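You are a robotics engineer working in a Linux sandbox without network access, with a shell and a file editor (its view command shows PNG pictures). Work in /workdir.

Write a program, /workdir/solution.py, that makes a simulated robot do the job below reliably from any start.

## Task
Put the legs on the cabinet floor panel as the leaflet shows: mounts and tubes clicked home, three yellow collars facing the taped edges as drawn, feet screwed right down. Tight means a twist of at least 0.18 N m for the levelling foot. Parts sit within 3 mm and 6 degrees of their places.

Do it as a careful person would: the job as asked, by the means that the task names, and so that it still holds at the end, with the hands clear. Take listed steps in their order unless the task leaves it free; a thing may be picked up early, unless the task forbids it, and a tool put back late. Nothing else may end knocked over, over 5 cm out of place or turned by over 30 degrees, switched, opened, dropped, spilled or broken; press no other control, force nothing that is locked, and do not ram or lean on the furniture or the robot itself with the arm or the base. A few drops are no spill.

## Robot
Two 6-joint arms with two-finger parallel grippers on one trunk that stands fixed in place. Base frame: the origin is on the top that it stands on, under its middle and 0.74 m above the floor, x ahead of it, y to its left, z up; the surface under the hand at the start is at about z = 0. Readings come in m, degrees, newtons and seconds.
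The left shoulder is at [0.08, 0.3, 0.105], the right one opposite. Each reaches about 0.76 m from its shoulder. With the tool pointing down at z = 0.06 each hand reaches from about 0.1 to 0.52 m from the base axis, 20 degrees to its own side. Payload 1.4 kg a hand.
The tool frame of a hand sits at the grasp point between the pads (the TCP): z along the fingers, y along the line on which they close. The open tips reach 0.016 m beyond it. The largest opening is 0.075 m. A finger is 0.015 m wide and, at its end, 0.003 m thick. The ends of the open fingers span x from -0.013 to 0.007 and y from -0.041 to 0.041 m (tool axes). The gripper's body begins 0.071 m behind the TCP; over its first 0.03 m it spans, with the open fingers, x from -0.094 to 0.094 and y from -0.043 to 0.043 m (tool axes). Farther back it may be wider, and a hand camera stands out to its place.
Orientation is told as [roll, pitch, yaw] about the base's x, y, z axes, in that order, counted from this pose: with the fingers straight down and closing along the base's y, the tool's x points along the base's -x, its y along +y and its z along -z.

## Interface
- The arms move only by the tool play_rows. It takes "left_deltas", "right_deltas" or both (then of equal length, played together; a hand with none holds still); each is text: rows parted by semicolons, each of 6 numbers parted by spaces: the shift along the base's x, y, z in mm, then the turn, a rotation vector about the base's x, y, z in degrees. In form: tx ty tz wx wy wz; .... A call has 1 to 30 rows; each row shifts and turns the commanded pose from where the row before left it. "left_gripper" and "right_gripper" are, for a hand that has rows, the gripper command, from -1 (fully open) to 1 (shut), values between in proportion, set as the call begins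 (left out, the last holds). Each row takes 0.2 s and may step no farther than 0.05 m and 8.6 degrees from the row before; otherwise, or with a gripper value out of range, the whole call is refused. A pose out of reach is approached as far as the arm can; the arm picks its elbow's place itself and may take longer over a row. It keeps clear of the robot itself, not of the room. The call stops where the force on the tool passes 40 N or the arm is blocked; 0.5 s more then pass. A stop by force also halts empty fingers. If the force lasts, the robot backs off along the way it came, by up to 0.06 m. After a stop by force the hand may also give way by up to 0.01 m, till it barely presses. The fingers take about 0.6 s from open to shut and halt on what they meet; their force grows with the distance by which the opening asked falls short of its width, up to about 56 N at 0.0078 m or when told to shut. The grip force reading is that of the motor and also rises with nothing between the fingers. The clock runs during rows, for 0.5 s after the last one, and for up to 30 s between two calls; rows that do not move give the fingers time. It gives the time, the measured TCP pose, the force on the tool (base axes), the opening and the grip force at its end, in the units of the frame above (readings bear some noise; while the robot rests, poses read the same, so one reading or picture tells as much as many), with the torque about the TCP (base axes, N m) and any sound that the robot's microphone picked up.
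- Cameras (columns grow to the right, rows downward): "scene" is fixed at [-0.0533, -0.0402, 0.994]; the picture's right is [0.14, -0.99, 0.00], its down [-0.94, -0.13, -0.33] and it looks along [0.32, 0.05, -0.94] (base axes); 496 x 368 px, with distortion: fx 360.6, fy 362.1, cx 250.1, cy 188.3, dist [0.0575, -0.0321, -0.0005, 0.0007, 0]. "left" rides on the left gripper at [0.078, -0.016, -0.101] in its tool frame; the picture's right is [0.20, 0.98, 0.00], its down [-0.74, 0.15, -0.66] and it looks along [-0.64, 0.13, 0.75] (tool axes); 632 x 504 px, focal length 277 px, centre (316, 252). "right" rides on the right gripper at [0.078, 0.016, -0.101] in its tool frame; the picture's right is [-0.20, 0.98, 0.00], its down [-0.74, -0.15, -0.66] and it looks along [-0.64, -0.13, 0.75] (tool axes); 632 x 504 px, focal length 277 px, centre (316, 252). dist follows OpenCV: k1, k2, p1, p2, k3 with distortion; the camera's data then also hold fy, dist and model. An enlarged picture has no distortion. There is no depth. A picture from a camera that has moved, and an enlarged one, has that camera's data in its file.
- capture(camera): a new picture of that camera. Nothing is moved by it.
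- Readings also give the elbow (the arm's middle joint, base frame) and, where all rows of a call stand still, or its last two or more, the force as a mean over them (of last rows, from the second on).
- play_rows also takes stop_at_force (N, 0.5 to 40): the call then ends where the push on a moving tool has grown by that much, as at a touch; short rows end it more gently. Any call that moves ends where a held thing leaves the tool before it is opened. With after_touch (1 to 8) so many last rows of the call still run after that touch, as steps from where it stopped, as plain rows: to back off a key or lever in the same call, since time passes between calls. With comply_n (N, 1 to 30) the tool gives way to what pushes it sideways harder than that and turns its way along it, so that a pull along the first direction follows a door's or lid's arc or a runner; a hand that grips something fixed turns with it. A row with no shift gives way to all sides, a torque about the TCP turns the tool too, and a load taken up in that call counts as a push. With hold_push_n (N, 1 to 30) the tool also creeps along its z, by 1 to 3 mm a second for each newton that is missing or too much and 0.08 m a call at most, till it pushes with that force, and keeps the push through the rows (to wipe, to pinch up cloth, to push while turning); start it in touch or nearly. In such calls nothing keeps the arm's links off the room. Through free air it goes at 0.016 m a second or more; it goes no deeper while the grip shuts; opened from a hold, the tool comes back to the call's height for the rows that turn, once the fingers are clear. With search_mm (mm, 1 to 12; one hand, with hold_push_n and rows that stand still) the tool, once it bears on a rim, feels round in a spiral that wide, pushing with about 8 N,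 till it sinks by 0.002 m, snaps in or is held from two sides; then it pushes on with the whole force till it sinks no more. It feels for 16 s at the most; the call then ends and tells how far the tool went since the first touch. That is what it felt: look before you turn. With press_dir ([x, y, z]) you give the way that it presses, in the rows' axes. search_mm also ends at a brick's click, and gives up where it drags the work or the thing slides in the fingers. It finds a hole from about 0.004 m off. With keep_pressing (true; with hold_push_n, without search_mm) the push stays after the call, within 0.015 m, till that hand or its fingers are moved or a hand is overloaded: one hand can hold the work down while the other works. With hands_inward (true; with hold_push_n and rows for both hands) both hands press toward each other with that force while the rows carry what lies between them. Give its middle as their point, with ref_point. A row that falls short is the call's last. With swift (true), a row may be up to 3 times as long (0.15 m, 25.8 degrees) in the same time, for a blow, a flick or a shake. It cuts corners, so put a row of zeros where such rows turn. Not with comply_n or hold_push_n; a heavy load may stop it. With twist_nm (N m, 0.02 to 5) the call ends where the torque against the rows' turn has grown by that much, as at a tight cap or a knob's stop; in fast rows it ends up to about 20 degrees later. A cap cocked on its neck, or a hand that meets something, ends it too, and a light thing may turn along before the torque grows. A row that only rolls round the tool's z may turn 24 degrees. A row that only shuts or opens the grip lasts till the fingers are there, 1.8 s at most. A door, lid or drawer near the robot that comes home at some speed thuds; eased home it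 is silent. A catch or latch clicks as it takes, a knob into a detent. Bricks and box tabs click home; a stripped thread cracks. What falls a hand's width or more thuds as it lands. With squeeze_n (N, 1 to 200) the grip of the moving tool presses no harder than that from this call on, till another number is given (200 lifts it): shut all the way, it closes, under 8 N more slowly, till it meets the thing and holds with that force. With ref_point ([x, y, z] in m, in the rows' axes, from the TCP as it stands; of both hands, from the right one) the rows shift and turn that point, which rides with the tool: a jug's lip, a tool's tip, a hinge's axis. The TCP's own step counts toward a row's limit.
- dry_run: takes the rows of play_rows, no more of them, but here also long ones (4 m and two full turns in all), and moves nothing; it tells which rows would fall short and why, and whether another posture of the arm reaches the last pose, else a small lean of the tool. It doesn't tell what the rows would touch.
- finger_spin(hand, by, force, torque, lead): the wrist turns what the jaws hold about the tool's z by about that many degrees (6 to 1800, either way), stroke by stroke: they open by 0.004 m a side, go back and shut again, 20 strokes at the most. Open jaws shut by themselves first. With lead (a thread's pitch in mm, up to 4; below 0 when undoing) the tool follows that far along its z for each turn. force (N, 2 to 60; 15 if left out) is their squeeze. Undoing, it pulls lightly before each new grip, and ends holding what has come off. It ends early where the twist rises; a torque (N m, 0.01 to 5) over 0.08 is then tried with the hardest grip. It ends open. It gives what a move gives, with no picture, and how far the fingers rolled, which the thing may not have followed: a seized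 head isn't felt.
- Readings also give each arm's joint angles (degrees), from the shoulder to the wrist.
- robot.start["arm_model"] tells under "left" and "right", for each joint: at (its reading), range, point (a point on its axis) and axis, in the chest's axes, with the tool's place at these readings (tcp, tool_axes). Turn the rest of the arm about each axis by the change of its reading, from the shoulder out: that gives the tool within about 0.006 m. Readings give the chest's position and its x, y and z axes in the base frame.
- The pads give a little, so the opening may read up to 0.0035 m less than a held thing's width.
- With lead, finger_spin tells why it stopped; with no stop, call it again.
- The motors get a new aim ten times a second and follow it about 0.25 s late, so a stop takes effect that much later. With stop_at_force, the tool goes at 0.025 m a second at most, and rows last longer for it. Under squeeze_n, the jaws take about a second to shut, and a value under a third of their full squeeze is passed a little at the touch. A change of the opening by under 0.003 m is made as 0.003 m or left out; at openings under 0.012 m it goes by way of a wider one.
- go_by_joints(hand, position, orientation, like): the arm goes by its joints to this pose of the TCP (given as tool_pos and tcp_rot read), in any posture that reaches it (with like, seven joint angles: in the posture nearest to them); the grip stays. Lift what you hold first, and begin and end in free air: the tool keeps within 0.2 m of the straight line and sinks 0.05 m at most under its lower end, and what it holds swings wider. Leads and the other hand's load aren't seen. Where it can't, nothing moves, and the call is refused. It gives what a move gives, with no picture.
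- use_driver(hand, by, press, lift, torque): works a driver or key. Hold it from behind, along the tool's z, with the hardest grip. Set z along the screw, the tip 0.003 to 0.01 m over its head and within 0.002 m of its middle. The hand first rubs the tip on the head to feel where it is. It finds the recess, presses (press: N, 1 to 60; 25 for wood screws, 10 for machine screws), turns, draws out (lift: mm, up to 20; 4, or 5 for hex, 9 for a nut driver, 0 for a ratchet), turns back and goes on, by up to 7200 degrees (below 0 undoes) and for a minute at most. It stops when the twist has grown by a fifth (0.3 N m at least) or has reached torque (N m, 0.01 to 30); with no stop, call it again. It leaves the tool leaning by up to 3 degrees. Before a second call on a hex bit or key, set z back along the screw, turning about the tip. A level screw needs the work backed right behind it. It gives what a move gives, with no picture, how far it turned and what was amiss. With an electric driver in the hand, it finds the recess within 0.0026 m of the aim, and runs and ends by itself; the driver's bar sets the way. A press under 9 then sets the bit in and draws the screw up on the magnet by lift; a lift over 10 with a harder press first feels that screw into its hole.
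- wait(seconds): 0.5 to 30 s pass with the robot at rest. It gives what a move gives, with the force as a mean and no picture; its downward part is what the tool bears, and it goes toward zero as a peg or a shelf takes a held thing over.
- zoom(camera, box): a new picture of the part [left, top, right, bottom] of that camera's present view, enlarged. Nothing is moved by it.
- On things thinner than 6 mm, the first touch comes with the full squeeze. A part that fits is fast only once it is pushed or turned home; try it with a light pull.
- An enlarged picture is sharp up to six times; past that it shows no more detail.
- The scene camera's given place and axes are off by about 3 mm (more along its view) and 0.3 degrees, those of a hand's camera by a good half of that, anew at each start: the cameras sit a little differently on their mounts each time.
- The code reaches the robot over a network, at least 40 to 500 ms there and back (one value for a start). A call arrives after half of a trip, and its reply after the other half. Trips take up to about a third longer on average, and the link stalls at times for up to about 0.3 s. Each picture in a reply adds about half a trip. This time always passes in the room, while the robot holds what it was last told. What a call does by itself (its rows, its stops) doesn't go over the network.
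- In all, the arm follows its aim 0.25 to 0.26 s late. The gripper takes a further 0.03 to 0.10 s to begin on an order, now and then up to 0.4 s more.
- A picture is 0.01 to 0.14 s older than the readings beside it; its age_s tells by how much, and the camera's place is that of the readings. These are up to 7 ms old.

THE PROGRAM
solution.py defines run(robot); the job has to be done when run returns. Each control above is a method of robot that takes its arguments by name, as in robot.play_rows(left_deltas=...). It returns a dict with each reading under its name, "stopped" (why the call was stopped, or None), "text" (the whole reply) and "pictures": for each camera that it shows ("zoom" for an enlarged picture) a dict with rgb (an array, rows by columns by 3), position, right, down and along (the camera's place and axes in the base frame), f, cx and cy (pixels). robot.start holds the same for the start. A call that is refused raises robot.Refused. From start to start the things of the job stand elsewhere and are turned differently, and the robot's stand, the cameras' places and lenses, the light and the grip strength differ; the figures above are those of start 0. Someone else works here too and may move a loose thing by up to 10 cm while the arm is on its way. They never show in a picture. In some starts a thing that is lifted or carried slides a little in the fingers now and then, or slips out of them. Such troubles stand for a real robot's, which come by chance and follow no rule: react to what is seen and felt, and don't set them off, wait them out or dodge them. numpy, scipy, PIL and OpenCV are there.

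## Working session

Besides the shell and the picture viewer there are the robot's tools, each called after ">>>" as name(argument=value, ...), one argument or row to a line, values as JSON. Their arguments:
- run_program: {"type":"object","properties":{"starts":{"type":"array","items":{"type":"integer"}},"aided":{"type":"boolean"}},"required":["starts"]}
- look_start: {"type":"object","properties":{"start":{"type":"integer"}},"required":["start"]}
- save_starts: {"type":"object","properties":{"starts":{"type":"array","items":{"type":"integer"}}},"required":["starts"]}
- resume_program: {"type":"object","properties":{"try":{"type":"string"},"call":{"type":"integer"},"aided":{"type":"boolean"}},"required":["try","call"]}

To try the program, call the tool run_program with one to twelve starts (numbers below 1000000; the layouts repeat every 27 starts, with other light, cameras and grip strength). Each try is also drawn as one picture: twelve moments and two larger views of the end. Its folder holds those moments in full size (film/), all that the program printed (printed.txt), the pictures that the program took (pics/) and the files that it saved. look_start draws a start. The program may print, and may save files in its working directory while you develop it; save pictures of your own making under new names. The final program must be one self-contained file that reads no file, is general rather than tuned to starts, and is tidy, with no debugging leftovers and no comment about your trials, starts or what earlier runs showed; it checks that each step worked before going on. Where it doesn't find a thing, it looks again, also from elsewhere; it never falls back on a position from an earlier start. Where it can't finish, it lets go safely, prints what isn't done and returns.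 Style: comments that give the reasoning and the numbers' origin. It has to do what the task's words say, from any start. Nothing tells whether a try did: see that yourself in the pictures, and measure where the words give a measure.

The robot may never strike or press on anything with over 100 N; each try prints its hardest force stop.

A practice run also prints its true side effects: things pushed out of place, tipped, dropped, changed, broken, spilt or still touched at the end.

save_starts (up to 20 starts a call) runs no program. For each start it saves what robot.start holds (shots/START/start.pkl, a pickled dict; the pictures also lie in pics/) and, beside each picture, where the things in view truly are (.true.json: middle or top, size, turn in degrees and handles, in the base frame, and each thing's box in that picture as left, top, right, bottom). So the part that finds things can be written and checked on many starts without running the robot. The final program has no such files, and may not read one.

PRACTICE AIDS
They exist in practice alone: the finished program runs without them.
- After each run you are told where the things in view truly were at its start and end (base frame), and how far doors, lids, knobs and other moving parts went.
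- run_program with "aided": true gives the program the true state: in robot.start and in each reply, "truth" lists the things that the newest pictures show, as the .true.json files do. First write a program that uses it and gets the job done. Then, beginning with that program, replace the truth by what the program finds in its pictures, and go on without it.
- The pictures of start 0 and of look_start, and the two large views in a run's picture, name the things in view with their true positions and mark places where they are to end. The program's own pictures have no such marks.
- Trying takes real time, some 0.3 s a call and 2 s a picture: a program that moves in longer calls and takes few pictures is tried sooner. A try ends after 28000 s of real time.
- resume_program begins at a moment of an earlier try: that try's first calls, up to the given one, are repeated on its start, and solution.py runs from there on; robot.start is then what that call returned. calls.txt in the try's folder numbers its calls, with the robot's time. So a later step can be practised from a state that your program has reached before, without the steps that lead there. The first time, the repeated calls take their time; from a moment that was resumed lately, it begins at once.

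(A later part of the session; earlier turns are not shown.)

```bash
cd /workdir; D=$(ls -d runs/* | tail -1); cat $D/printed.txt; ls $D/pics | wc -l; head -20 $D/calls.txt
```

```text
['Refused', 'start']
0.4440286159515381
time: 1.0
left_tool_pos: [0.3975, 0.2964, 0.1491]
left_tcp_rot: [-0.4, 0.9, 0.0]
left_contact_force: [-7.0, 0.7, -3.7]
left_ft_torque: [0.04, -0.07, 0.03]
left_finger_gap: 0.0751
left_gripper_force: 0.0
left_joint angles: [0.4, 26.4, 0.0, 66.7, 87.9, 89.6, 0.3]
left_elbow: [0.197, 0.2989, 0.3419]
left hand out of reach, approached as far as the arm can: row 2 (row 2: joint 4 at its end (1 is at the shoulder); short by 0.005 m and 0.0 degrees)
right_tool_pos: [0.3983, -0.2962, 0.1193]
right_tcp_rot: [0.3, 1.9, 0.0]
right_contact_force: [0.3, -0.1, 0.3]
right_ft_torque: [0.01, -0.04, 0.03]
right_finger_gap: 0.0751
right_gripper_force: 0.0
right_joint angles: [0.4, 26.7, 0.0, 73.2, 82.1, 89.7, 0.4]
right_elbow: [0.199, -0.2989, 0.3411]
left joints allow a turn about the tool's z of: [120.0, -120.0]
chest position: [-0.0001, 0.0001, 0.105]
chest axes: [[1.0, 0.0, 0.0], [0.0, 1.0, 0.0], [0.0, 0.0, 1.0]]
dict_keys(['stopped', 'text', 'time', 'left_tool_pos', 'left_tcp_rot', 'left_contact_force', 'left_ft_torque', 'left_finger_gap', 'left_gripper_force', 'left_joint angles', 'left_elbow', 'left hand out of reach, approached as far as the arm can', 'right_tool_pos', 'right_tcp_rot', 'right_contact_force', 'right_ft_torque', 'right_finger_gap', 'right_gripper_force', 'right_joint angles', 'right_elbow', "left joints allow a turn about the tool's z of", 'chest position', 'chest axes', 'pictures'])
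1.0 [0.3975, 0.2964, 0.1491] [-0.4, 0.9, 0.0] [-7.0, 0.7, -3.7] [0.4, 26.4, 0.0, 66.7, 87.9, 89.6, 0.3] None []
1.8 [0.398, 0.2959, 0.1492] [-0.4, 0.7, -0.1] [-1.5, 1.4, -0.7] [0.4, 26.3, 0.0, 66.7, 87.7, 89.6, 0.3] None []
0.33202672004699707
2.5 [0.398, 0.2959, 0.1492] [-0.4, 0.7, -0.1] [-2.4, 0.1, -1.7] [0.4, 26.3, 0.0, 66.7, 87.7, 89.6, 0.3] None []
0.327237606048584
4.3 [0.2775, 0.1154, 0.1489] [-0.4, 1.4, -0.3] [3.4, -1.2, 2.5] [34.7, 11.6, 0.0, 86.6, 82.8, 88.9, 34.4] None []
5.9 [0.2775, 0.1158, 0.1489] [-0.3, 1.5, -0.2] [1.6, -0.3, 0.0] [34.6, 11.6, 0.0, 86.6, 82.8, 88.9, 34.4] None []
time: 5.9
left_tool_pos: [0.2775, 0.1158, 0.1489]
left_tcp_rot: [-0.3, 1.5, -0.2]
left_contact_force: [1.6, -0.3, 0.0]
left_mean force: [1.62, -0.66, 0.93]
left_ft_torque: [-0.01, 0.02, -0.03]
left_finger_gap: 0.0751
left_gripper_force: 0.0
left_joint angles: [34.6, 11.6, 0.0, 86.6, 82.8, 88.9, 34.4]
left_elbow: [0.1201, 0.2579, 0.3639]
right_tool_pos: [0.3983, -0.2962, 0.1193]
right_tcp_rot: [0.3, 2.0, 0.0]
right_contact_force: [0.4, 0.6, -0.3]
right_mean force: [0.07, -0.12, 0.28]
right_ft_torque: [-0.02, -0.01, -0.02]
right_finger_gap: 0.0751
right_gripper_force: 0.1
right_joint angles: [0.4, 26.7, 0.0, 73.2, 82.1, 89.7, 0.4]
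right_elbow: [0.199, -0.2989, 0.3411]
chest position: [-0.0001, 0.0001, 0.105]
chest axes: [[1.0, 0.0, 0.0], [0.0, 1.0, 0.0], [0.0, 0.0, 1.0]]
1 0 0 0 0 0 0.53 | 6.7 [0.2776, 0.1159, 0.149] [-0.3, 1.5, -0.2] [0.9, -0.1, -0.6] [34.6, 11.6, 0.0, 86.6, 82.8, 88.9, 34.4] None []
1 0 0 0 0 0 0.35 | 7.5 [0.2786, 0.1161, 0.1488] [-0.4, 1.3, -0.1] [0.7, -0.9, 0.0] [34.5, 11.6, 0.0, 86.6, 82.7, 88.9, 34.3] None []
1 0 0 0 0 0 0.37 | 8.2 [0.2786, 0.1162, 0.1488] [-0.4, 1.4, -0.1] [0.9, 0.4, -0.6] [34.4, 11.6, 0.0, 86.6, 82.7, 88.9, 34.3] None []
1 0 0 0 0 0 0.34 | 9.0 [0.279, 0.1166, 0.149] [-0.4, 1.3, -0.1] [-1.8, 0.1, -0.5] [34.3, 11.7, 0.0, 86.5, 82.7, 88.9, 34.2] None []
1 0 0 0 0 0 0.37 | 9.8 [0.2799, 0.1167, 0.1488] [-0.5, 1.2, 0.0] [-0.2, 0.4, -0.2] [34.2, 11.7, 0.0, 86.5, 82.6, 88.9, 34.2] None []
1 0 0 0 0 0 0.34 | 10.6 [0.2806, 0.1166, 0.1484] [-0.4, 1.3, 0.0] [-1.6, 0.2, -0.3] [34.2, 11.9, 0.0, 86.3, 82.6, 88.9, 34.2] None []
-1 0 0 0 0 0 0.35 | 11.4 [0.2807, 0.1162, 0.1488] [-0.5, 1.2, -0.1] [-1.3, 0.9, -0.6] [34.2, 11.9, 0.0, 86.2, 82.6, 88.9, 34.2] None []
-1 0 0 0 0 0 0.54 | 12.2 [0.281, 0.1158, 0.1487] [-0.5, 1.2, -0.1] [0.6, 0.1, 1.2] [34.3, 11.9, 0.0, 86.3, 82.5, 88.9, 34.2] None []
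-1 0 0 0 0 0 0.34 | 13.0 [0.2792, 0.1156, 0.1482] [-0.4, 1.4, -0.2] [1.6, -0.4, -0.1] [34.5, 11.8, 0.0, 86.5, 82.6, 88.9, 34.2] None []
-1 0 0 0 0 0 0.35 | 13.8 [0.2794, 0.1166, 0.1475] [-0.4, 1.4, -0.1] [1.2, -0.7, 1.4] [34.3, 11.8, 0.0, 86.7, 82.5, 88.9, 34.2] None []
-1 0 0 0 0 0 0.35 | 14.5 [0.2782, 0.1162, 0.1476] [-0.4, 1.4, -0.2] [1.2, -0.6, 1.0] [34.4, 11.6, 0.0, 86.9, 82.5, 88.9, 34.3] None []
-1 0 0 0 0 0 0.34 | 15.3 [0.2772, 0.1165, 0.147] [-0.3, 1.5, -0.2] [1.1, -1.0, -0.1] [34.5, 11.4, 0.0, 87.2, 82.3, 88.9, 34.4] None []
0 1 0 0 0 0 0.34 | 16.1 [0.2772, 0.1166, 0.147] [-0.3, 1.5, -0.1] [0.9, -1.6, 0.5] [34.5, 11.4, 0.0, 87.2, 82.4, 88.9, 34.4] None []
0 1 0 0 0 0 0.34 | 16.9 [0.2768, 0.1172, 0.1472] [-0.3, 1.5, -0.1] [0.8, -0.7, 0.5] [34.4, 11.3, 0.0, 87.4, 82.4, 88.9, 34.3] None []
0 1 0 0 0 0 0.52 | 17.7 [0.2775, 0.1188, 0.1467] [-0.2, 1.6, 0.0] [-1.6, 1.6, -1.8] [34.2, 11.3, 0.0, 87.6, 82.3, 88.9, 34.1] None []
0 1 0 0 0 0 0.34 | 18.4 [0.2774, 0.1196, 0.1458] [-0.3, 1.5, 0.0] [1.2, -1.4, 0.6] [34.0, 11.0, 0.0, 88.0, 82.0, 88.9, 34.0] None []
0 1 0 0 0 0 0.33 | 19.2 [0.2774, 0.1207, 0.146] [-0.3, 1.5, 0.0] [1.3, -1.2, 0.4] [33.9, 10.9, 0.0, 88.1, 82.1, 88.9, 33.9] None []
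0 1 0 0 0 0 0.32 | 20.0 [0.2773, 0.1218, 0.1466] [-0.3, 1.4, 0.0] [1.1, -1.8, 1.1] [33.7, 10.7, 0.0, 88.2, 82.1, 88.9, 33.8] None []
0 -1 0 0 0 0 0.34 | 20.8 [0.2764, 0.1208, 0.1465] [-0.3, 1.5, -0.1] [-0.2, 0.2, -2.0] [34.0, 10.8, 0.0, 88.2, 82.1, 88.9, 33.8] None []
0 -1 0 0 0 0 0.33 | 21.6 [0.2767, 0.121, 0.1466] [-0.3, 1.5, -0.1] [0.2, 0.8, -1.3] [33.9, 10.8, 0.0, 88.2, 82.1, 88.9, 33.8] None []
0 -1 0 0 0 0 0.33 | 22.4 [0.2766, 0.1195, 0.1468] [-0.4, 1.3, -0.1] [-0.1, 1.0, 0.6] [34.1, 10.8, 0.0, 88.1, 82.0, 88.9, 34.0] None []
0 -1 0 0 0 0 0.51 | 23.2 [0.2761, 0.1185, 0.1472] [-0.5, 1.3, -0.1] [1.8, -1.1, 0.8] [34.3, 10.8, 0.0, 88.0, 82.0, 88.9, 34.2] None []
0 -1 0 0 0 0 0.33 | 24.0 [0.2759, 0.1174, 0.1473] [-0.4, 1.3, -0.2] [-3.2, 3.4, -2.0] [34.5, 10.9, 0.0, 87.8, 82.1, 88.9, 34.4] None []
0 -1 0 0 0 0 0.33 | 24.8 [0.2763, 0.1168, 0.1475] [-0.5, 1.2, -0.2] [-0.7, 0.8, -0.1] [34.6, 10.9, 0.0, 87.7, 82.1, 88.9, 34.4] None []
0 0 1 0 0 0 0.32 | 25.5 [0.2763, 0.1168, 0.1475] [-0.5, 1.2, -0.2] [-2.0, 0.5, -0.9] [34.6, 10.9, 0.0, 87.7, 82.1, 88.9, 34.4] None []
0 0 1 0 0 0 0.32 | 26.3 [0.2767, 0.1168, 0.149] [-0.6, 1.0, -0.1] [3.2, -1.3, 0.9] [34.5, 10.9, 0.0, 87.4, 82.2, 88.9, 34.4] None []
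0 0 1 0 0 0 0.38 | 27.1 [0.276, 0.1164, 0.149] [-0.6, 1.1, -0.2] [-0.8, 0.8, -0.8] [34.7, 10.9, 0.0, 87.4, 82.3, 88.9, 34.5] None []
0 0 1 0 0 0 0.37 | 27.9 [0.276, 0.1154, 0.1498] [-0.6, 1.1, -0.2] [-4.2, 3.9, -2.4] [34.8, 11.0, 0.0, 87.2, 82.4, 88.9, 34.6] None []
0 0 1 0 0 0 0.52 | 28.7 [0.2766, 0.1154, 0.1506] [-0.7, 0.9, -0.2] [-1.4, 0.9, -0.1] [34.8, 10.9, 0.0, 86.9, 82.6, 88.9, 34.6] None []
0 0 1 0 0 0 0.32 | 29.4 [0.2774, 0.1151, 0.1535] [-0.8, 0.8, -0.2] [-1.3, 1.7, -0.6] [34.7, 11.0, 0.0, 86.1, 83.1, 88.9, 34.6] None []
0 0 -1 0 0 0 0.34 | 30.3 [0.2777, 0.1149, 0.153] [-0.8, 0.8, -0.2] [-1.1, 2.0, -1.2] [34.7, 11.1, 0.0, 86.1, 83.0, 88.9, 34.6] None []
0 0 -1 0 0 0 0.32 | 31.1 [0.2777, 0.1151, 0.1527] [-0.7, 0.8, -0.1] [1.2, 0.3, 1.7] [34.7, 11.1, 0.0, 86.2, 82.9, 88.9, 34.6] None []
0 0 -1 0 0 0 0.32 | 31.9 [0.2773, 0.1163, 0.1518] [-0.6, 1.0, 0.0] [3.8, -3.6, 2.9] [34.5, 11.0, 0.0, 86.6, 82.9, 88.9, 34.5] None []
0 0 -1 0 0 0 0.32 | 32.6 [0.2768, 0.1161, 0.1516] [-0.5, 1.1, -0.1] [0.4, 0.2, 0.3] [34.6, 11.1, 0.0, 86.6, 83.0, 88.9, 34.6] None []
0 0 -1 0 0 0 0.36 | 33.5 [0.2763, 0.1154, 0.15] [-0.6, 1.1, -0.2] [4.7, -1.7, 2.3] [34.8, 11.0, 0.0, 87.0, 82.6, 88.9, 34.6] None []
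0 0 -1 0 0 0 0.5 | 34.3 [0.2757, 0.1174, 0.1468] [-0.3, 1.5, 0.0] [-2.5, 1.6, -2.1] [34.5, 11.1, 0.0, 87.7, 82.3, 88.9, 34.5] None []
0 0 0 0 0 1 0.34 | 35.1 [0.2758, 0.1171, 0.1469] [-0.2, 1.5, 1.0] [0.4, -0.8, 0.8] [34.5, 11.0, 0.0, 87.8, 82.3, 89.0, 35.5] None []
0 0 0 0 0 1 0.34 | 35.9 [0.2767, 0.1166, 0.147] [-0.4, 1.3, 1.6] [0.9, -1.3, 0.9] [34.4, 11.0, 0.0, 87.8, 82.1, 88.9, 36.0] None []
0 0 0 0 0 1 0.33 | 36.7 [0.2765, 0.1164, 0.1465] [-0.4, 1.2, 2.6] [3.4, -3.5, 1.8] [34.3, 10.8, 0.0, 88.1, 81.9, 89.0, 36.9] None []
0 0 0 0 0 1 0.34 | 37.5 [0.2764, 0.1157, 0.1471] [-0.2, 1.0, 3.6] [1.6, 0.1, -0.2] [34.5, 10.7, 0.0, 88.1, 81.9, 89.2, 38.1] None []
0 0 0 0 1 0 0.34 | 38.2 [0.2771, 0.1159, 0.1464] [-0.3, 1.5, 3.7] [-1.9, 0.1, -1.1] [34.1, 11.0, 0.0, 87.8, 82.1, 88.8, 37.8] None []
0 0 0 0 1 0 0.36 | 39.0 [0.2772, 0.1165, 0.1474] [-0.3, 2.4, 3.8] [-0.9, 0.6, -0.9] [33.8, 11.6, 0.0, 87.1, 83.0, 88.3, 37.6] None []
0 0 0 0 1 0 0.51 | 39.8 [0.2778, 0.1177, 0.1472] [-0.4, 3.3, 4.0] [-2.2, 1.0, -1.9] [33.2, 12.2, 0.0, 86.7, 83.6, 87.7, 37.1] None []
0 0 0 0 1 0 0.34 | 40.6 [0.2775, 0.1175, 0.1467] [0.1, 4.4, 4.1] [-0.9, -0.2, -1.0] [33.1, 13.2, 0.0, 85.8, 84.6, 87.4, 37.1] None []
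0 0 0 1 0 0 0.33 | 41.4 [0.2775, 0.1168, 0.1472] [0.6, 4.4, 3.9] [0.0, 1.7, -1.2] [33.4, 13.7, 0.0, 85.0, 85.2, 87.8, 37.2] None []
0 0 0 1 0 0 0.35 | 42.2 [0.2773, 0.1173, 0.1477] [1.6, 4.5, 4.0] [-5.0, 2.8, -3.3] [33.7, 14.2, 0.0, 84.4, 86.0, 88.5, 37.6] None []
0 0 0 1 0 0 0.42 | 43.2 [0.2771, 0.1166, 0.1477] [2.5, 4.7, 4.0] [-0.9, 0.7, -0.8] [34.2, 14.9, 0.0, 83.5, 86.8, 89.1, 38.0] None []
0 0 0 1 0 0 0.38 | 44.0 [0.2768, 0.1166, 0.148] [3.5, 4.7, 4.0] [-2.7, 3.3, -2.4] [34.6, 15.5, 0.0, 82.8, 87.6, 89.8, 38.4] None []
0.6120095252990723 dict_keys(['stopped', 'text', 'taken', 'pictures']) taken
{'stopped': None, 'text': 'left hand would fall short: row 1 (row 1: joint 4 at its end (1 is at the shoulder); short by 0.413 m and 0.0 degrees; no clear posture reaches the last pose from here)', 'left hand would fall short': 'row 1 (row 1: joint 4 at its end (1 is at the shoulder); short by 0.413 m and 0.0 degrees; no clear posture reaches the last pose from here)', 'pictures': {}}
{'stopped': None, 'text': 'left hand would fall short: row 1 (row 1: joint 6 at its end (1 is at the shoulder); short by 0.001 m and 85.0 degrees; no clear posture reaches the last pose from here)', 'left hand would fall short': 'row 1 (row 1: joint 6 at its end (1 is at the shoulder); short by 0.001 m and 85.0 degrees; no clear posture reaches the last pose from here)', 'pictures': {}}
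{'stopped': None, 'text': 'left hand would fall short: row 1 (row 1: joint 4 at its end (1 is at the shoulder); short by 0.009 m and 0.0 degrees; no clear posture reaches the last pose from here; it does with the tool turned by [-15.0, -1.0, 1.0] degrees about the base axes)', 'left hand would fall short': 'row 1 (row 1: joint 4 at its end (1 is at the shoulder); short by 0.009 m and 0.0 degrees; no clear posture reaches the last pose from here; it does with the tool turned by [-15.0, -1.0, 1.0] degrees about the base axes)', 'pictures': {}}
8
1 1.0 s play_rows
2 1.8 s play_rows
3 2.5 s play_rows
4 4.3 s play_rows
5 5.9 s wait
6 6.7 s play_rows
7 7.5 s play_rows
8 8.2 s play_rows
9 9.0 s play_rows
10 9.8 s play_rows
11 10.6 s play_rows
12 11.4 s play_rows
13 12.2 s play_rows
14 13.0 s play_rows
15 13.8 s play_rows
16 14.5 s play_rows
17 15.3 s play_rows
18 16.1 s play_rows
19 16.9 s play_rows
20 17.7 s play_rows
```

```bash
cd /workdir; cat > kin0.py <<'EOF'
import pickle,numpy as np
from scipy.spatial.transform import Rotation as Rot
from scipy.optimize import least_squares
np.set_printoptions(precision=4,suppress=True,linewidth=160)
d=pickle.load(open('shots/0/start.pkl','rb'))
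M=d['arm_model']
def fk(h,q):
    m=M[h]; R=np.eye(3); t=np.zeros(3)
    for i in range(7):
        a=np.array(m['axis'][i])
        if not a.any(): continue
        a=a/np.linalg.norm(a); p=np.array(m['point'][i])
        Ri=Rot.from_rotvec(a*np.radians(q[i]-m['at'][i])).as_matrix()
        t=t+R@(p-Ri@p); R=R@Ri
    return R@np.array(m['tcp'])+t+[0,0,.105], R@np.array(m['tool_axes']).T
if __name__=="__main__":
    print(fk('left',[0.4, 26.4, 0.0, 66.7, 87.9, 89.6, 0.3]))
    print(fk('left',[34.6, 15.5, 0.0, 82.8, 87.6, 89.8, 38.4]))
    for tilt in (-4,0,4,10,20,30):
      out=[]
      for j2 in range(-50,90,10):
        j3=180-88-j2+0.99-tilt
        p,R=fk('left',[0,j2,0,j3,88,90,0]); out.append((round(p[0]-.06,3),round(p[2],3)))
      print(tilt,R[:,2],[(float(a),float(b)) for a,b in out])
    for s in range(3):
        print(pickle.load(open(f'shots/{s}/start.pkl','rb'))['arm_model']['left'])
EOF
python3 kin0.py
```

```text
(array([0.397 , 0.2962, 0.1486]), array([[-0.9998,  0.0016, -0.0177],
       [ 0.0018,  1.    , -0.007 ],
       [ 0.0177, -0.007 , -0.9998]]))
(array([0.2767, 0.1165, 0.148 ]), array([[-0.9942, -0.0638, -0.0868],
       [-0.0687,  0.9961,  0.0555],
       [ 0.0829,  0.0612, -0.9947]]))
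-4 [-0.0872 -0.0001 -0.9962] [(0.003, 0.069), (0.036, 0.101), (0.074, 0.128), (0.115, 0.147), (0.16, 0.159), (0.206, 0.163), (0.252, 0.159), (0.296, 0.147), (0.338, 0.128), (0.375, 0.101), (0.408, 0.069), (0.434, 0.031), (0.454, -0.011), (0.466, -0.055)]
0 [-0.0175 -0.0001 -0.9998] [(0.017, 0.082), (0.05, 0.115), (0.088, 0.141), (0.129, 0.161), (0.174, 0.173), (0.22, 0.177), (0.265, 0.173), (0.31, 0.161), (0.352, 0.141), (0.389, 0.115), (0.422, 0.082), (0.448, 0.045), (0.468, 0.003), (0.48, -0.042)]
4 [ 0.0523 -0.0001 -0.9986] [(0.03, 0.097), (0.063, 0.129), (0.101, 0.156), (0.142, 0.175), (0.187, 0.187), (0.233, 0.191), (0.278, 0.187), (0.323, 0.175), (0.365, 0.156), (0.402, 0.129), (0.435, 0.097), (0.461, 0.059), (0.481, 0.017), (0.493, -0.027)]
10 [ 0.1564 -0.0001 -0.9877] [(0.048, 0.12), (0.08, 0.152), (0.118, 0.179), (0.16, 0.198), (0.204, 0.21), (0.25, 0.214), (0.296, 0.21), (0.34, 0.198), (0.382, 0.179), (0.42, 0.152), (0.452, 0.12), (0.479, 0.082), (0.498, 0.04), (0.51, -0.004)]
20 [ 0.3256 -0.0001 -0.9455] [(0.071, 0.162), (0.104, 0.195), (0.141, 0.221), (0.183, 0.241), (0.228, 0.252), (0.273, 0.257), (0.319, 0.252), (0.364, 0.241), (0.405, 0.221), (0.443, 0.195), (0.476, 0.162), (0.502, 0.124), (0.521, 0.083), (0.533, 0.038)]
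30 [ 0.4848 -0.0001 -0.8746] [(0.087, 0.208), (0.119, 0.24), (0.157, 0.267), (0.199, 0.286), (0.243, 0.298), (0.289, 0.302), (0.335, 0.298), (0.379, 0.286), (0.421, 0.267), (0.459, 0.24), (0.491, 0.208), (0.518, 0.17), (0.537, 0.128), (0.549, 0.084)]
{'at': [0.4, 25.6, 0.0, 76.14, 79.29, 89.58, 0.34], 'range': [[-148.0, 173.0], [-88.0, 118.0], [0.0, 0.0], [2.0, 175.0], [-88.0, 88.0], [2.0, 178.0], [-118.0, 118.0]], 'point': [[0.06, 0.3, -0.0409], [0.08, 0.2998, 0.0], [0.08, 0.2998, 0.0], [0.1941, 0.299, 0.2381], [0.4462, 0.2973, 0.247], [0.4843, 0.297, 0.1723], [0.4442, 0.297, 0.1377]], 'axis': [[0.0, 0.0, -1.0], [0.007, 1.0, 0.0], [0.0, 0.0, 0.0], [0.007, 1.0, 0.0], [0.007, 1.0, 0.0], [0.9998, -0.007, -0.0182], [0.0182, 0.0073, 0.9998]], 'slides': [False, False, False, False, False, False, False], 'tcp': [0.3978, 0.2961, 0.0075], 'tool_axes': [[-0.9998, 0.0011, 0.0182], [0.0009, 1.0, -0.0073], [-0.0182, -0.0073, -0.9998]]}
{'at': [0.36, 25.6, 0.0, 76.34, 78.76, 89.76, 0.47], 'range': [[-148.0, 173.0], [-88.0, 118.0], [0.0, 0.0], [2.0, 175.0], [-88.0, 88.0], [2.0, 178.0], [-118.0, 118.0]], 'point': [[0.06, 0.3, -0.0409], [0.08, 0.2998, 0.0], [0.08, 0.2998, 0.0], [0.1941, 0.2991, 0.2381], [0.4462, 0.2976, 0.2461], [0.4848, 0.2973, 0.1717], [0.4448, 0.2974, 0.1368]], 'axis': [[0.0, 0.0, -1.0], [0.0063, 1.0, 0.0], [0.0, 0.0, 0.0], [0.0063, 1.0, 0.0], [0.0063, 1.0, 0.0], [0.9999, -0.0063, -0.0123], [0.0123, 0.0041, 0.9999]], 'slides': [False, False, False, False, False, False, False], 'tcp': [0.3992, 0.2968, 0.0064], 'tool_axes': [[-0.9999, -0.0019, 0.0123], [-0.002, 1.0, -0.0041], [-0.0123, -0.0041, -0.9999]]}
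{'at': [0.41, 25.49, 0.0, 78.06, 77.46, 89.65, 0.47], 'range': [[-148.0, 173.0], [-88.0, 118.0], [0.0, 0.0], [2.0, 175.0], [-88.0, 88.0], [2.0, 178.0], [-118.0, 118.0]], 'point': [[0.06, 0.3, -0.0409], [0.08, 0.2998, 0.0], [0.08, 0.2998, 0.0], [0.1936, 0.299, 0.2383], [0.4459, 0.2972, 0.2393], [0.484, 0.297, 0.1646], [0.4439, 0.2971, 0.13]], 'axis': [[0.0, 0.0, -1.0], [0.0071, 1.0, 0.0], [0.0, 0.0, 0.0], [0.0071, 1.0, 0.0], [0.0071, 1.0, 0.0], [0.9998, -0.0071, -0.0176], [0.0176, 0.0059, 0.9998]], 'slides': [False, False, False, False, False, False, False], 'tcp': [0.3976, 0.2962, -0.0002], 'tool_axes': [[-0.9998, -0.0011, 0.0176], [-0.0012, 1.0, -0.0059], [-0.0176, -0.0059, -0.9998]]}
```

```bash
cd /workdir; cat > t1.py <<'EOF'
import cv2,json,numpy as np
np.set_printoptions(precision=4,suppress=True,linewidth=160)
im=cv2.imread('runs/002_start0/pics/006_zoom.png'); c=json.load(open('runs/002_start0/pics/006_zoom.json'))
g=cv2.cvtColor(im,cv2.COLOR_BGR2GRAY).astype(np.float32)
bg=cv2.morphologyEx(g,cv2.MORPH_CLOSE,np.ones((17,17),np.uint8))
m=((g<0.8*bg)&(bg>130)).astype(np.uint8)
n,l,st,ce=cv2.connectedComponentsWithStats(m)
R=np.array([c['right'],c['down'],c['along']]).T; o=np.array(c['position'])
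def bp(u,z):
    d=R@np.array([(u[0]-c['cx'])/c['f'],(u[1]-c['cy'])/c['f'],1]); return o+d*(z-o[2])/d[2]
P=[]
for i in range(1,n):
    if 40<st[i,4]<110 and st[i,4]>0.65*st[i,2]*st[i,3] and abs(st[i,2]-st[i,3])<3:
        P.append(bp(ce[i],.018)); print(st[i],P[-1])
P=np.array(P);C=P.mean(0);print(len(P),C)
a=np.radians(-1);Rz=np.array([[np.cos(a),-np.sin(a),0],[np.sin(a),np.cos(a),0],[0,0,1]])
print(((P-C)@Rz*1000)[:,:2])
EOF
python3 t1.py
```

```text
[141  54   9   8  58] [0.3888 0.1557 0.018 ]
[175  59   9   8  60] [0.3882 0.124  0.018 ]
[337  82   9   8  58] [ 0.3861 -0.0271  0.018 ]
[134  85  10   8  59] [0.357  0.1562 0.018 ]
[372  87   9   8  60] [ 0.3856 -0.0592  0.018 ]
[168  90  10   9  63] [0.3565 0.1243 0.018 ]
[332 113  10   9  62] [ 0.3544 -0.0266  0.018 ]
[367 118   9   9  63] [ 0.3539 -0.0585  0.018 ]
[231 183   8   9  47] [0.2751 0.0546 0.018 ]
[102 233  10   9  69] [0.214  0.1586 0.018 ]
[137 238  10   9  72] [0.2135 0.1269 0.018 ]
[308 264  10   9  69] [ 0.2113 -0.0243  0.018 ]
[ 94 267  10  10  71] [0.1822 0.1592 0.018 ]
[345 269  10  10  72] [ 0.2108 -0.0561  0.018 ]
[130 273  10   9  73] [0.1817 0.1275 0.018 ]
[303 299  10  10  73] [ 0.1793 -0.0238  0.018 ]
[340 305   9   9  69] [ 0.1791 -0.0555  0.018 ]
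17 [0.2834 0.0503 0.018 ]
[[ 103.514   107.138 ]
 [ 103.5276   75.5027]
 [ 104.0628  -75.6333]
 [  71.809   107.0873]
 [ 104.1609 -107.6977]
 [  71.839    75.2694]
 [  72.3536  -75.699 ]
 [  72.4188 -107.5526]
 [  -8.3873    4.1525]
 [ -71.299   107.0323]
 [ -71.1587   75.3241]
 [ -70.8049  -75.9217]
 [-103.0779  107.0319]
 [ -70.7326 -107.6962]
 [-103.0138   75.331 ]
 [-102.7447  -75.9763]
 [-102.4669 -107.6924]]
```

```bash
cd /workdir; mkdir -p dev; cat > dev/core0.py <<'EOF'
import numpy as np, cv2, pickle, time
from scipy.spatial.transform import Rotation as Rot
from scipy.optimize import least_squares
np.set_printoptions(precision=4,suppress=True,linewidth=170)
DOWN=np.diag([-1.,1,-1])
def rv(v): return cv2.Rodrigues(np.asarray(v,float))[0]
def lg(R): return Rot.from_matrix(R).as_rotvec()
def rz(d): return rv([0,0,np.radians(d)])
def lean(az,tilt): return rz(az)@rv([0,-np.radians(tilt),0])@DOWN
J=[0,1,3,4,5,6]
class Kin:
    def __init__(s,start,side):
        m=start['arm_model'][side]; c=np.array(start['chest position'])
        s.q0=np.radians(m['at'])[J]; s.lim=np.radians(m['range'])[J]
        s.pt=np.array(m['point'])[J]+c; s.ax=np.array(m['axis'])[J]; s.ax/=np.linalg.norm(s.ax,axis=1)[:,None]
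        s.p0=np.array(m['tcp'])+c; s.R0=Rot.from_matrix(np.array(m['tool_axes']).T).as_matrix()
    def fk(s,q):
        R=np.eye(3);t=np.zeros(3);A=[];P=[]
        for i in range(6):
            A.append(R@s.ax[i]);P.append(R@s.pt[i]+t)
            Ri=rv(s.ax[i]*(q[i]-s.q0[i])); t=t+R@(s.pt[i]-Ri@s.pt[i]); R=R@Ri
        return R@s.p0+t,R@s.R0,np.array(A),np.array(P)
    def ik(s,p,R,q=None):
        if q is None:
            q=s.q0.copy(); d=p-s.pt[0]; q[0]=np.arctan2(d[1],d[0])*s.ax[0,2]
        q=q.copy()
        for _ in range(40):
            pp,RR,A,P=s.fk(q); e=np.r_[p-pp,0.25*lg(R@RR.T)]
            if np.abs(e).max()<1e-5: return q
            Jm=np.vstack([np.cross(A,pp-P).T,0.25*A.T])
            dq=np.linalg.solve(Jm.T@Jm+1e-5*np.eye(6),Jm.T@e); q+=dq*min(1,0.5/np.abs(dq).max())
        return None
    def margin(s,q):
        return -99 if q is None else np.degrees(min((q-s.lim[:,0]).min(),(s.lim[:,1]-q).min()))
def pose(r,h):
    return np.array(r[h+'_tool_pos']),Rot.from_euler('xyz',r[h+'_tcp_rot'],degrees=True).as_matrix()@DOWN
def joints(r,h): return np.radians(r[h+'_joint angles'])[J]
class Arm:
    def __init__(s,robot,side):
        s.robot=robot;s.side=side;s.r=robot.start;s.kin=Kin(robot.start,side) if 'arm_model' in robot.start else None
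    def play(s,rows,grip=None,**k):
        for i in range(0,len(rows),30):
            a={s.side+'_deltas':';'.join(' '.join('%.3f'%v for v in r) for r in rows[i:i+30])}
            if grip is not None: a[s.side+'_gripper']=grip
            s.r=s.robot.play_rows(**a,**k)
            for key in s.r:
                if 'reach' in key or 'sound' in key: print('  !',key,s.r[key])
            if s.r['stopped']: print('  stopped:',s.r['stopped']); break
        return s.r
    def goj(s,p,R,step=0.03):
        q0=joints(s.r,s.side); q1=s.kin.ik(p,R)
        p0,R0=s.kin.fk(q0)[:2]
        n=int(np.ceil(max(np.linalg.norm(p-p0)/step*1.3,np.degrees(np.abs(q1-q0)).max()/5,np.degrees(np.linalg.norm(lg(R@R0.T)))/6,1)))
        rows=[]
        for i in range(1,n+1):
            p1,R1=s.kin.fk(q0+(q1-q0)*i/n)[:2]
            rows.append(np.r_[1000*(p1-p0),np.degrees(lg(R1@R0.T))]); p0,R0=p1,R1
        return s.play(rows+[np.zeros(6)])
    def go(s,p,R,step=0.03,**k):
        p0,R0=pose(s.r,s.side); d=p-p0; w=np.degrees(lg(R@R0.T))
        n=int(np.ceil(max(np.linalg.norm(d)/step,np.linalg.norm(w)/7,1)))
        return s.play([np.r_[1000*d,w]/n]*n+[np.zeros(6)],**k)
EOF
cat > dev/cal.py <<'EOF'
def run(robot):
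    rng=np.random.default_rng(1)
    T=[t for t in robot.start['truth'] if 'panel' in t['name']][0]; C=np.array(T['centre'])
    log=[]
    for h in ('left','right'):
        a=Arm(robot,h); home=pose(robot.start,h)
        b=a.kin.pt[0]
        p,R=home
        a.go(p+[-0.03,0,0.06],lean(0,15))
        P=[]
        while len(P)<36:
            p=C+[rng.uniform(-.14,.12),rng.uniform(-.2,.2),0]; p[2]=rng.uniform(.15,.24)
            az=np.degrees(np.arctan2(p[1]-b[1],p[0]-b[0]))+rng.uniform(-70,70); tilt=rng.uniform(-3,45)
            R=lean(az,tilt); q=a.kin.ik(p,R)
            if a.kin.margin(q)<4 or p[0]<0.18: continue
            cam=p+R@[.078,0,-.101]; al=R@[-.64,0,.75]
            v=C-cam; v/=np.linalg.norm(v)
            if v@al<0.8 or (R.T@v)[0]<-0.65: continue
            if h=='right' and p[1]>0.12: continue
            P.append((q,p,R))
        q=joints(a.r,h)
        while P:
            i=int(np.argmin([np.abs(x[0]-q).sum() for x in P])); q,p,R=P.pop(i)
            a.goj(p,R)
            pic=robot.capture(camera=h)['pictures'][h]
            log.append(dict(h=h,r={k:v for k,v in a.r.items() if k!='pictures'},pic=pic,p=p,R=R))
            pp,RR=pose(a.r,h); print(h,(pp-p)*1000,np.degrees(lg(RR@R.T)),a.r[h+'_joint angles'])
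        a.goj(home[0]+[-0.03,0,0.06],lean(0,15))
    pickle.dump(dict(start=robot.start,log=log),open('cal.pkl','wb'))
EOF
cat dev/core0.py dev/cal.py > solution.py
```

```text
(no output)
```

>>> run_program(
  starts=[0,3,6],
  aided=true,
)

```text
start 0: the program ran to its end; ended at 144 s after 148 calls; force stops 0; side effects: none; picture: runs/004_start0/film.png
truly, at the start (base frame, m): cabinet floor panel middle [0.29, 0.059, 0.009], turned -91.0 degrees; plinth collar middle [0.395, 0.244, 0.012], turned -62.0 degrees; plinth collar middle [0.449, 0.342, 0.012], turned -95.0 degrees; plinth collar middle [0.487, 0.123, 0.012], turned -31.0 degrees; leg mount middle [0.197, 0.241, 0.018], turned -85.0 degrees; leg tube middle [0.374, -0.122, 0.052], turned -87.0 degrees; levelling foot middle [0.104, -0.063, 0.021], turned -75.0 degrees; leg mount middle [0.163, 0.356, 0.018], turned -104.0 degrees; leg tube middle [0.382, -0.211, 0.052], turned -77.0 degrees; levelling foot middle [0.182, -0.191, 0.021], turned -87.0 degrees; leg mount middle [0.292, 0.246, 0.018], turned -81.0 degrees; leg tube middle [0.502, -0.155, 0.052], turned -104.0 degrees; levelling foot middle [0.278, -0.144, 0.021], turned -61.0 degrees; leg mount middle [0.286, 0.344, 0.018], turned -104.0 degrees; leg tube middle [0.485, -0.247, 0.052], turned -69.0 degrees; levelling foot middle [0.297, -0.257, 0.021], turned -83.0 degrees
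truly, at the end (base frame, m): cabinet floor panel middle [0.29, 0.059, 0.009], turned -91.0 degrees; plinth collar middle [0.395, 0.244, 0.012], turned -62.0 degrees; plinth collar middle [0.449, 0.342, 0.012], turned -95.0 degrees; plinth collar middle [0.487, 0.123, 0.012], turned -31.0 degrees; leg mount middle [0.197, 0.241, 0.018], turned -85.0 degrees; leg tube middle [0.374, -0.122, 0.052], turned -87.0 degrees; levelling foot middle [0.104, -0.063, 0.021], turned -75.0 degrees; leg mount middle [0.163, 0.356, 0.018], turned -104.0 degrees; leg tube middle [0.382, -0.211, 0.052], turned -77.0 degrees; levelling foot middle [0.182, -0.191, 0.021], turned -87.0 degrees; leg mount middle [0.292, 0.246, 0.018], turned -81.0 degrees; leg tube middle [0.502, -0.155, 0.052], turned -104.0 degrees; levelling foot middle [0.278, -0.144, 0.021], turned -61.0 degrees; leg mount middle [0.286, 0.344, 0.018], turned -104.0 degrees; leg tube middle [0.485, -0.247, 0.052], turned -69.0 degrees; levelling foot middle [0.297, -0.257, 0.021], turned -83.0 degrees
t [0.2493 1.1784 0.3122] [-0.2148 -0.1234  0.0443] [51.7, -20.9, 0.0, 115.5, 60.1, 80.3, -20.0]
right [-3.0944 -1.9644  0.1777] [-0.4396  0.1142 -0.2682] [33.7, -14.1, 0.0, 106.9, 54.7, 71.9, -26.2]
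right [-1.6717 -1.8829 -0.5795] [ 0.1405  0.3511 -0.3948] [28.0, -0.1, 0.0, 100.9, 48.1, 61.6, -37.7]
right [2.5013 3.5435 1.3546] [ 0.917  -0.2126  0.3671] [26.0, 14.1, 0.0, 77.4, 69.9, 64.6, -52.2]
right [ 1.4242 -2.4578 -0.3781] [-0.2826  0.2606 -0.1826] [34.1, 8.9, 0.0, 84.5, 74.1, 70.0, -56.5]
right [-0.5801  1.2075 -3.213 ] [-0.5675  0.0495 -0.132 ] [28.7, 7.4, 0.0, 82.7, 75.3, 52.2, -66.8]
right [ 1.3965 -0.8734  1.7944] [ 0.6434  0.1482 -0.1357] [37.2, 2.0, 0.0, 88.2, 76.9, 54.8, -68.6]
right [ 0.6373 -1.8069  1.6824] [-0.0326 -0.2076  0.3849] [46.9, 6.7, 0.0, 91.7, 69.7, 58.9, -68.2]
right [ 0.0309  0.6979 -0.8726] [ 0.1977 -0.3193  0.1872] [55.6, 10.5, 0.0, 80.5, 81.1, 71.3, -67.6]
right [ 1.1485  2.0877 -1.1419] [ 0.0188  0.2493 -0.1973] [58.9, 10.2, 0.0, 81.9, 82.8, 78.6, -64.7]
right [-3.1325 -4.2747  0.7424] [-0.7224 -0.0661  0.4262] [42.4, 13.3, 0.0, 70.5, 77.0, 71.3, -42.8]
right [1.3342 1.4158 0.3005] [ 0.6946  0.1864 -0.1982] [45.4, 21.6, 0.0, 60.8, 81.1, 74.0, -42.3]
right [ 1.4318  4.1202 -1.4151] [-0.1914  0.2496  0.1284] [54.4, 19.8, 0.0, 71.8, 80.8, 89.7, -1.5]
right [-4.0209 -4.9242 -0.6187] [-0.4497  0.2468 -0.0847] [64.3, 18.5, 0.0, 73.7, 67.5, 91.1, 2.9]
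right [ 1.1283  3.1682 -0.6856] [ 0.1326 -0.1758  0.3488] [62.9, 18.2, 0.0, 71.3, 72.9, 98.3, 24.4]
right [1.3409 0.6602 2.938 ] [-0.0911 -0.4987 -0.2221] [61.6, 17.7, 0.0, 76.0, 78.7, 99.0, 48.7]
right [-2.136  -2.0607 -2.2626] [-0.2456  0.4582 -0.0106] [61.1, 13.4, 0.0, 80.3, 75.9, 111.7, 62.6]
right [ 1.5456 -1.1905  4.1873] [ 0.5063 -0.3975 -0.8791] [64.6, 24.4, 0.0, 60.9, 80.0, 105.6, 46.6]
right [-1.3222 -0.3551  0.2213] [-0.003  -0.1347  0.149 ] [61.6, 31.2, 0.0, 53.4, 77.2, 95.9, 17.2]
right [ 0.6843  0.5257 -4.3772] [-0.6739  0.3114  0.1125] [53.2, 19.8, 0.0, 62.2, 77.3, 93.9, 9.4]
right [4.1791 1.3054 0.9557] [ 0.6646 -0.4789  0.6634] [47.5, -8.9, 0.0, 101.0, 81.6, 92.2, 21.9]
right [-4.3915 -3.7781  0.3206] [-0.3328  1.0521 -0.5564] [64.5, -6.0, 0.0, 94.5, 65.0, 97.9, 16.7]
right [0.5205 2.7329 1.9869] [-0.0216 -0.7087  0.6883] [62.8, -11.8, 0.0, 102.4, 71.6, 110.1, 46.4]
right [ 0.9945  0.3286 -0.5925] [-0.2406 -0.2427 -0.0362] [61.9, -15.6, 0.0, 103.9, 77.2, 108.8, 50.6]
right [-0.5658 -0.7354  0.659 ] [-0.0386  0.4561 -0.8875] [51.9, -30.8, 0.0, 121.3, 52.9, 99.8, 13.2]

start 3: the program ran to its end; ended at 145 s after 148 calls; force stops 0; side effects: none; picture: runs/004_start3/film.png
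truly, at the start (base frame, m): cabinet floor panel middle [0.35, 0.036, 0.009], turned -88.0 degrees; plinth collar middle [0.412, 0.243, 0.012], turned -76.0 degrees; plinth collar middle [0.437, 0.351, 0.012], turned -120.0 degrees; plinth collar middle [0.492, 0.231, 0.012], turned 3.0 degrees; leg mount middle [0.123, 0.195, 0.018], turned -97.0 degrees; leg tube middle [0.383, -0.159, 0.052], turned -81.0 degrees; levelling foot middle [0.122, -0.12, 0.021], turned -70.0 degrees; leg mount middle [0.21, 0.281, 0.018], turned -106.0 degrees; leg tube middle [0.393, -0.256, 0.052], turned -94.0 degrees; levelling foot middle [0.206, -0.229, 0.021], turned -105.0 degrees; leg mount middle [0.311, 0.243, 0.018], turned -82.0 degrees; leg tube middle [0.469, -0.145, 0.052], turned -106.0 degrees; levelling foot middle [0.306, -0.164, 0.021], turned -90.0 degrees; leg mount middle [0.319, 0.326, 0.018], turned -83.0 degrees; leg tube middle [0.497, -0.229, 0.052], turned -75.0 degrees; levelling foot middle [0.305, -0.257, 0.021], turned -87.0 degrees
truly, at the end (base frame, m): cabinet floor panel middle [0.35, 0.036, 0.009], turned -88.0 degrees; plinth collar middle [0.412, 0.243, 0.012], turned -76.0 degrees; plinth collar middle [0.437, 0.351, 0.012], turned -120.0 degrees; plinth collar middle [0.492, 0.231, 0.012], turned 3.0 degrees; leg mount middle [0.123, 0.195, 0.018], turned -97.0 degrees; leg tube middle [0.383, -0.159, 0.052], turned -81.0 degrees; levelling foot middle [0.122, -0.12, 0.021], turned -70.0 degrees; leg mount middle [0.21, 0.281, 0.018], turned -106.0 degrees; leg tube middle [0.393, -0.256, 0.052], turned -94.0 degrees; levelling foot middle [0.206, -0.229, 0.021], turned -105.0 degrees; leg mount middle [0.311, 0.243, 0.018], turned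 -82.0 degrees; leg tube middle [0.469, -0.145, 0.052], turned -106.0 degrees; levelling foot middle [0.306, -0.164, 0.021], turned -90.0 degrees; leg mount middle [0.319, 0.326, 0.018], turned -83.0 degrees; leg tube middle [0.497, -0.229, 0.052], turned -75.0 degrees; levelling foot middle [0.305, -0.257, 0.021], turned -87.0 degrees
.113 ] [-0.1589  0.2987 -0.3595] [20.8, 15.4, 0.0, 73.1, 76.3, 52.0, -65.7]
right [-2.9627  1.2931  2.3824] [0.5893 0.3659 0.0833] [37.7, 10.8, 0.0, 87.0, 69.6, 58.3, -66.7]
right [ 1.1852 -0.0612  0.1573] [-0.6294 -0.3386  0.5891] [30.5, 0.2, 0.0, 92.6, 62.2, 59.2, -48.2]
right [-1.1875  1.6526  0.9405] [-0.0109  0.003   0.0202] [23.6, -4.1, 0.0, 107.2, 48.5, 59.5, -43.1]
right [ 0.3252 -1.2385  0.6256] [ 0.1768  0.0285 -0.4068] [32.5, -11.2, 0.0, 113.8, 42.6, 62.4, -33.6]
right [-0.5617  1.2969 -1.463 ] [-0.1159 -0.1084  0.7593] [29.3, -11.5, 0.0, 114.3, 40.8, 69.1, -26.1]
right [ 2.7788 -3.0909 -1.3901] [ 0.4515 -0.019  -0.4549] [36.3, -16.1, 0.0, 113.8, 56.4, 76.6, -25.1]
right [-0.6507  0.5784  1.8122] [-0.2832 -0.3507 -0.0175] [38.5, -16.2, 0.0, 112.1, 58.5, 80.6, -19.7]
right [-1.8251 -2.3351 -4.3177] [-0.6369  0.222   0.1237] [36.2, -28.3, 0.0, 110.6, 56.6, 75.1, -16.6]
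right [1.3316 2.2299 2.7136] [ 0.6292 -0.3728 -0.1065] [51.7, -22.3, 0.0, 108.5, 57.3, 81.7, -11.2]
right [-0.9658  1.1646  0.459 ] [-0.0863  0.3904  0.1998] [38.7, -24.0, 0.0, 117.9, 49.2, 99.0, 11.8]
right [ 1.7676 -0.9115  0.6384] [ 0.0374  0.0669 -0.9675] [54.9, -28.9, 0.0, 126.2, 40.9, 96.1, 6.9]
right [-2.2915  0.4219 -0.1794] [ 0.5824 -0.359   1.0032] [53.2, -3.6, 0.0, 92.9, 62.5, 97.9, 14.9]
right [ 1.1648 -0.4346  0.8694] [-0.2509  0.5152 -0.4231] [61.0, -2.2, 0.0, 88.1, 71.4, 100.8, 24.1]
right [-0.2719  3.0641  1.6625] [ 0.539  -0.4051  0.6069] [56.6, 0.2, 0.0, 91.4, 74.3, 104.2, 45.7]
right [-0.2795 -2.2671 -1.9131] [-0.5301  0.9209 -0.6023] [48.1, -7.2, 0.0, 99.1, 71.5, 109.0, 46.3]
right [ 2.0409 -1.4398 -0.062 ] [-0.2428 -1.2783 -0.2378] [51.6, 19.9, 0.0, 73.7, 78.4, 99.6, 48.7]
right [-1.1717 -1.5318 -1.6856] [-0.7019  0.7403 -0.4932] [53.4, 21.6, 0.0, 66.7, 75.4, 98.2, 25.1]
right [-0.8975  1.4279  1.7311] [ 0.862  -0.1954  0.6898] [46.9, 29.1, 0.0, 57.1, 76.1, 98.4, 26.7]
right [ 2.1456  1.6095 -3.1127] [-0.3954  0.1207  0.1138] [55.7, 29.1, 0.0, 55.4, 81.5, 105.3, 45.6]
right [-2.0222 -0.8551  4.6213] [-0.0645 -0.4047 -0.715 ] [53.4, 36.0, 0.0, 44.7, 81.1, 96.4, 18.0]
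right [ 1.6442 -0.3223 -4.478 ] [-0.4009  0.5849  0.72  ] [77.1, 17.5, 0.0, 80.2, 56.7, 121.7, 47.5]
right [-2.6784  2.9499  1.4617] [ 0.4694 -0.2439  0.5612] [76.5, 15.5, 0.0, 84.0, 60.8, 130.1, 61.5]
right [ 3.6228 -0.7265  0.2828] [ 0.4634 -0.5382 -0.476 ] [54.8, 5.4, 0.0, 90.9, 79.1, 82.8, -62.6]
right [ 0.1485 -1.3123 -0.4419] [-0.0403 -0.0175 -0.1608] [47.9, 13.7, 0.0, 77.5, 83.6, 78.8, -65.0]

start 6: the program ran to its end; ended at 151 s after 148 calls; force stops 0; side effects: none; picture: runs/004_start6/film.png
truly, at the start (base frame, m): cabinet floor panel middle [0.304, 0.038, 0.009], turned -94.0 degrees; plinth collar middle [0.421, 0.222, 0.012], turned -88.0 degrees; plinth collar middle [0.352, 0.355, 0.012], turned -91.0 degrees; plinth collar middle [0.484, 0.212, 0.012], turned 1.0 degrees; leg mount middle [0.156, 0.236, 0.018], turned -93.0 degrees; leg tube middle [0.397, -0.156, 0.052], turned -86.0 degrees; levelling foot middle [0.189, -0.153, 0.021], turned -82.0 degrees; leg mount middle [0.163, 0.331, 0.018], turned -94.0 degrees; leg tube middle [0.392, -0.234, 0.052], turned -85.0 degrees; levelling foot middle [0.229, -0.271, 0.021], turned -101.0 degrees; leg mount middle [0.282, 0.242, 0.018], turned -112.0 degrees; leg tube middle [0.492, -0.144, 0.052], turned -92.0 degrees; levelling foot middle [0.298, -0.153, 0.021], turned -92.0 degrees; leg mount middle [0.248, 0.328, 0.018], turned -88.0 degrees; leg tube middle [0.499, -0.221, 0.052], turned -84.0 degrees; levelling foot middle [0.316, -0.255, 0.021], turned -61.0 degrees
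truly, at the end (base frame, m): cabinet floor panel middle [0.304, 0.038, 0.009], turned -94.0 degrees; plinth collar middle [0.421, 0.222, 0.012], turned -88.0 degrees; plinth collar middle [0.352, 0.355, 0.012], turned -91.0 degrees; plinth collar middle [0.484, 0.212, 0.012], turned 1.0 degrees; leg mount middle [0.156, 0.236, 0.018], turned -93.0 degrees; leg tube middle [0.397, -0.156, 0.052], turned -86.0 degrees; levelling foot middle [0.189, -0.153, 0.021], turned -82.0 degrees; leg mount middle [0.163, 0.331, 0.018], turned -94.0 degrees; leg tube middle [0.392, -0.234, 0.052], turned -85.0 degrees; levelling foot middle [0.229, -0.271, 0.021], turned -101.0 degrees; leg mount middle [0.282, 0.242, 0.018], turned -112.0 degrees; leg tube middle [0.492, -0.144, 0.052], turned -92.0 degrees; levelling foot middle [0.298, -0.153, 0.021], turned -92.0 degrees; leg mount middle [0.248, 0.328, 0.018], turned -88.0 degrees; leg tube middle [0.499, -0.221, 0.052], turned -84.0 degrees; levelling foot middle [0.316, -0.255, 0.021], turned -61.0 degrees
0646  0.0023  0.9468] [-0.015  -0.5954  0.0844] [61.1, -1.7, 0.0, 91.1, 76.7, 86.9, -14.6]
right [ 0.2085  1.0219 -0.6794] [0.3437 0.2751 1.0215] [59.9, -8.2, 0.0, 96.9, 63.5, 97.4, 14.8]
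right [ 0.7281 -1.4359  0.9625] [ 0.0183 -0.3936 -0.4207] [64.3, -4.9, 0.0, 96.4, 75.0, 104.6, 46.3]
right [-1.7795 -0.5671 -1.1131] [-0.6928  0.427   0.4537] [57.3, -13.6, 0.0, 104.2, 72.8, 109.5, 46.7]
right [2.2935 0.7628 1.7642] [ 0.0611 -0.6415 -0.4559] [48.2, -13.8, 0.0, 109.0, 78.6, 97.7, 51.4]
right [-1.3591  0.4602  0.238 ] [ 0.0483  0.3432 -0.6608] [57.8, 14.7, 0.0, 80.5, 77.5, 98.2, 49.2]
right [ 1.5456 -0.2905  1.0873] [0.2311 0.2372 0.1078] [61.2, 21.6, 0.0, 65.5, 78.4, 104.8, 45.5]
right [-1.4975  1.5279 -3.5689] [-0.6287 -0.4483  0.0617] [52.5, 21.8, 0.0, 68.8, 72.7, 99.8, 27.5]
right [ 1.3283 -1.3318  0.9144] [-0.1228  0.0147 -0.1336] [59.2, 15.1, 0.0, 75.0, 72.7, 98.3, 24.6]
right [-0.4222 -0.4551  2.9213] [ 0.4563 -0.3948 -0.041 ] [58.4, 27.5, 0.0, 58.5, 75.3, 95.9, 17.3]
right [ 0.3843  0.6257 -3.1772] [-0.4384  0.5299  0.4016] [49.5, 18.0, 0.0, 64.4, 76.9, 93.5, 9.1]
right [0.5572 0.6794 3.8978] [ 0.4876 -0.5075 -0.1026] [36.9, 24.8, 0.0, 66.4, 83.9, 89.4, -6.9]
right [ 0.9675 -2.8747 -2.6576] [-0.8659  0.5439 -0.4881] [38.1, 13.2, 0.0, 71.5, 76.5, 71.2, -42.3]
right [-1.3758  2.9422  0.0219] [0.1341 0.1808 0.5224] [30.6, 8.6, 0.0, 84.9, 73.7, 69.7, -56.4]
right [-0.3801  0.5075 -3.213 ] [ 0.1254  0.2425 -0.3182] [24.0, 6.8, 0.0, 83.5, 75.2, 51.5, -67.0]
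right [-0.9627 -1.7069  4.4824] [ 0.6937 -0.147   0.1454] [42.5, 4.2, 0.0, 94.0, 69.4, 58.4, -68.1]
right [ 0.7852  0.7388 -0.7427] [-0.3991 -0.0845  0.5079] [35.1, -6.5, 0.0, 99.0, 63.1, 58.4, -49.2]
right [0.3125 1.0526 1.3405] [-0.0112  0.002   0.1568] [27.2, -11.4, 0.0, 113.2, 50.7, 58.8, -44.9]
right [-0.0748 -1.2385 -0.6744] [ 0.0414 -0.1537 -0.3711] [37.6, -18.0, 0.0, 119.0, 44.6, 61.9, -34.9]
right [-1.8617  1.9969 -1.663 ] [-0.0239  0.3357  0.7721] [33.8, -19.0, 0.0, 119.7, 43.5, 68.1, -26.8]
right [ 1.9788 -1.6909  0.3099] [ 0.0588 -0.2023 -0.5169] [44.1, -22.7, 0.0, 117.6, 59.3, 77.1, -25.2]
right [-0.3507 -0.0216  0.7122] [-0.0074 -0.0929 -0.0038] [45.5, -23.1, 0.0, 116.8, 60.8, 79.9, -20.3]
right [ 0.4749 -0.6351 -1.2177] [-0.5702  0.09   -0.1312] [43.3, -33.4, 0.0, 112.0, 60.4, 74.5, -17.3]
right [-1.0515 -0.5123  1.7581] [ 0.8278  0.4783 -0.2386] [54.4, 6.9, 0.0, 85.1, 82.4, 78.0, -64.9]
right [ 0.3216 -0.2501  2.4617] [-0.4279  0.5077  0.4959] [82.4, 12.4, 0.0, 87.3, 61.5, 129.4, 61.3]
```

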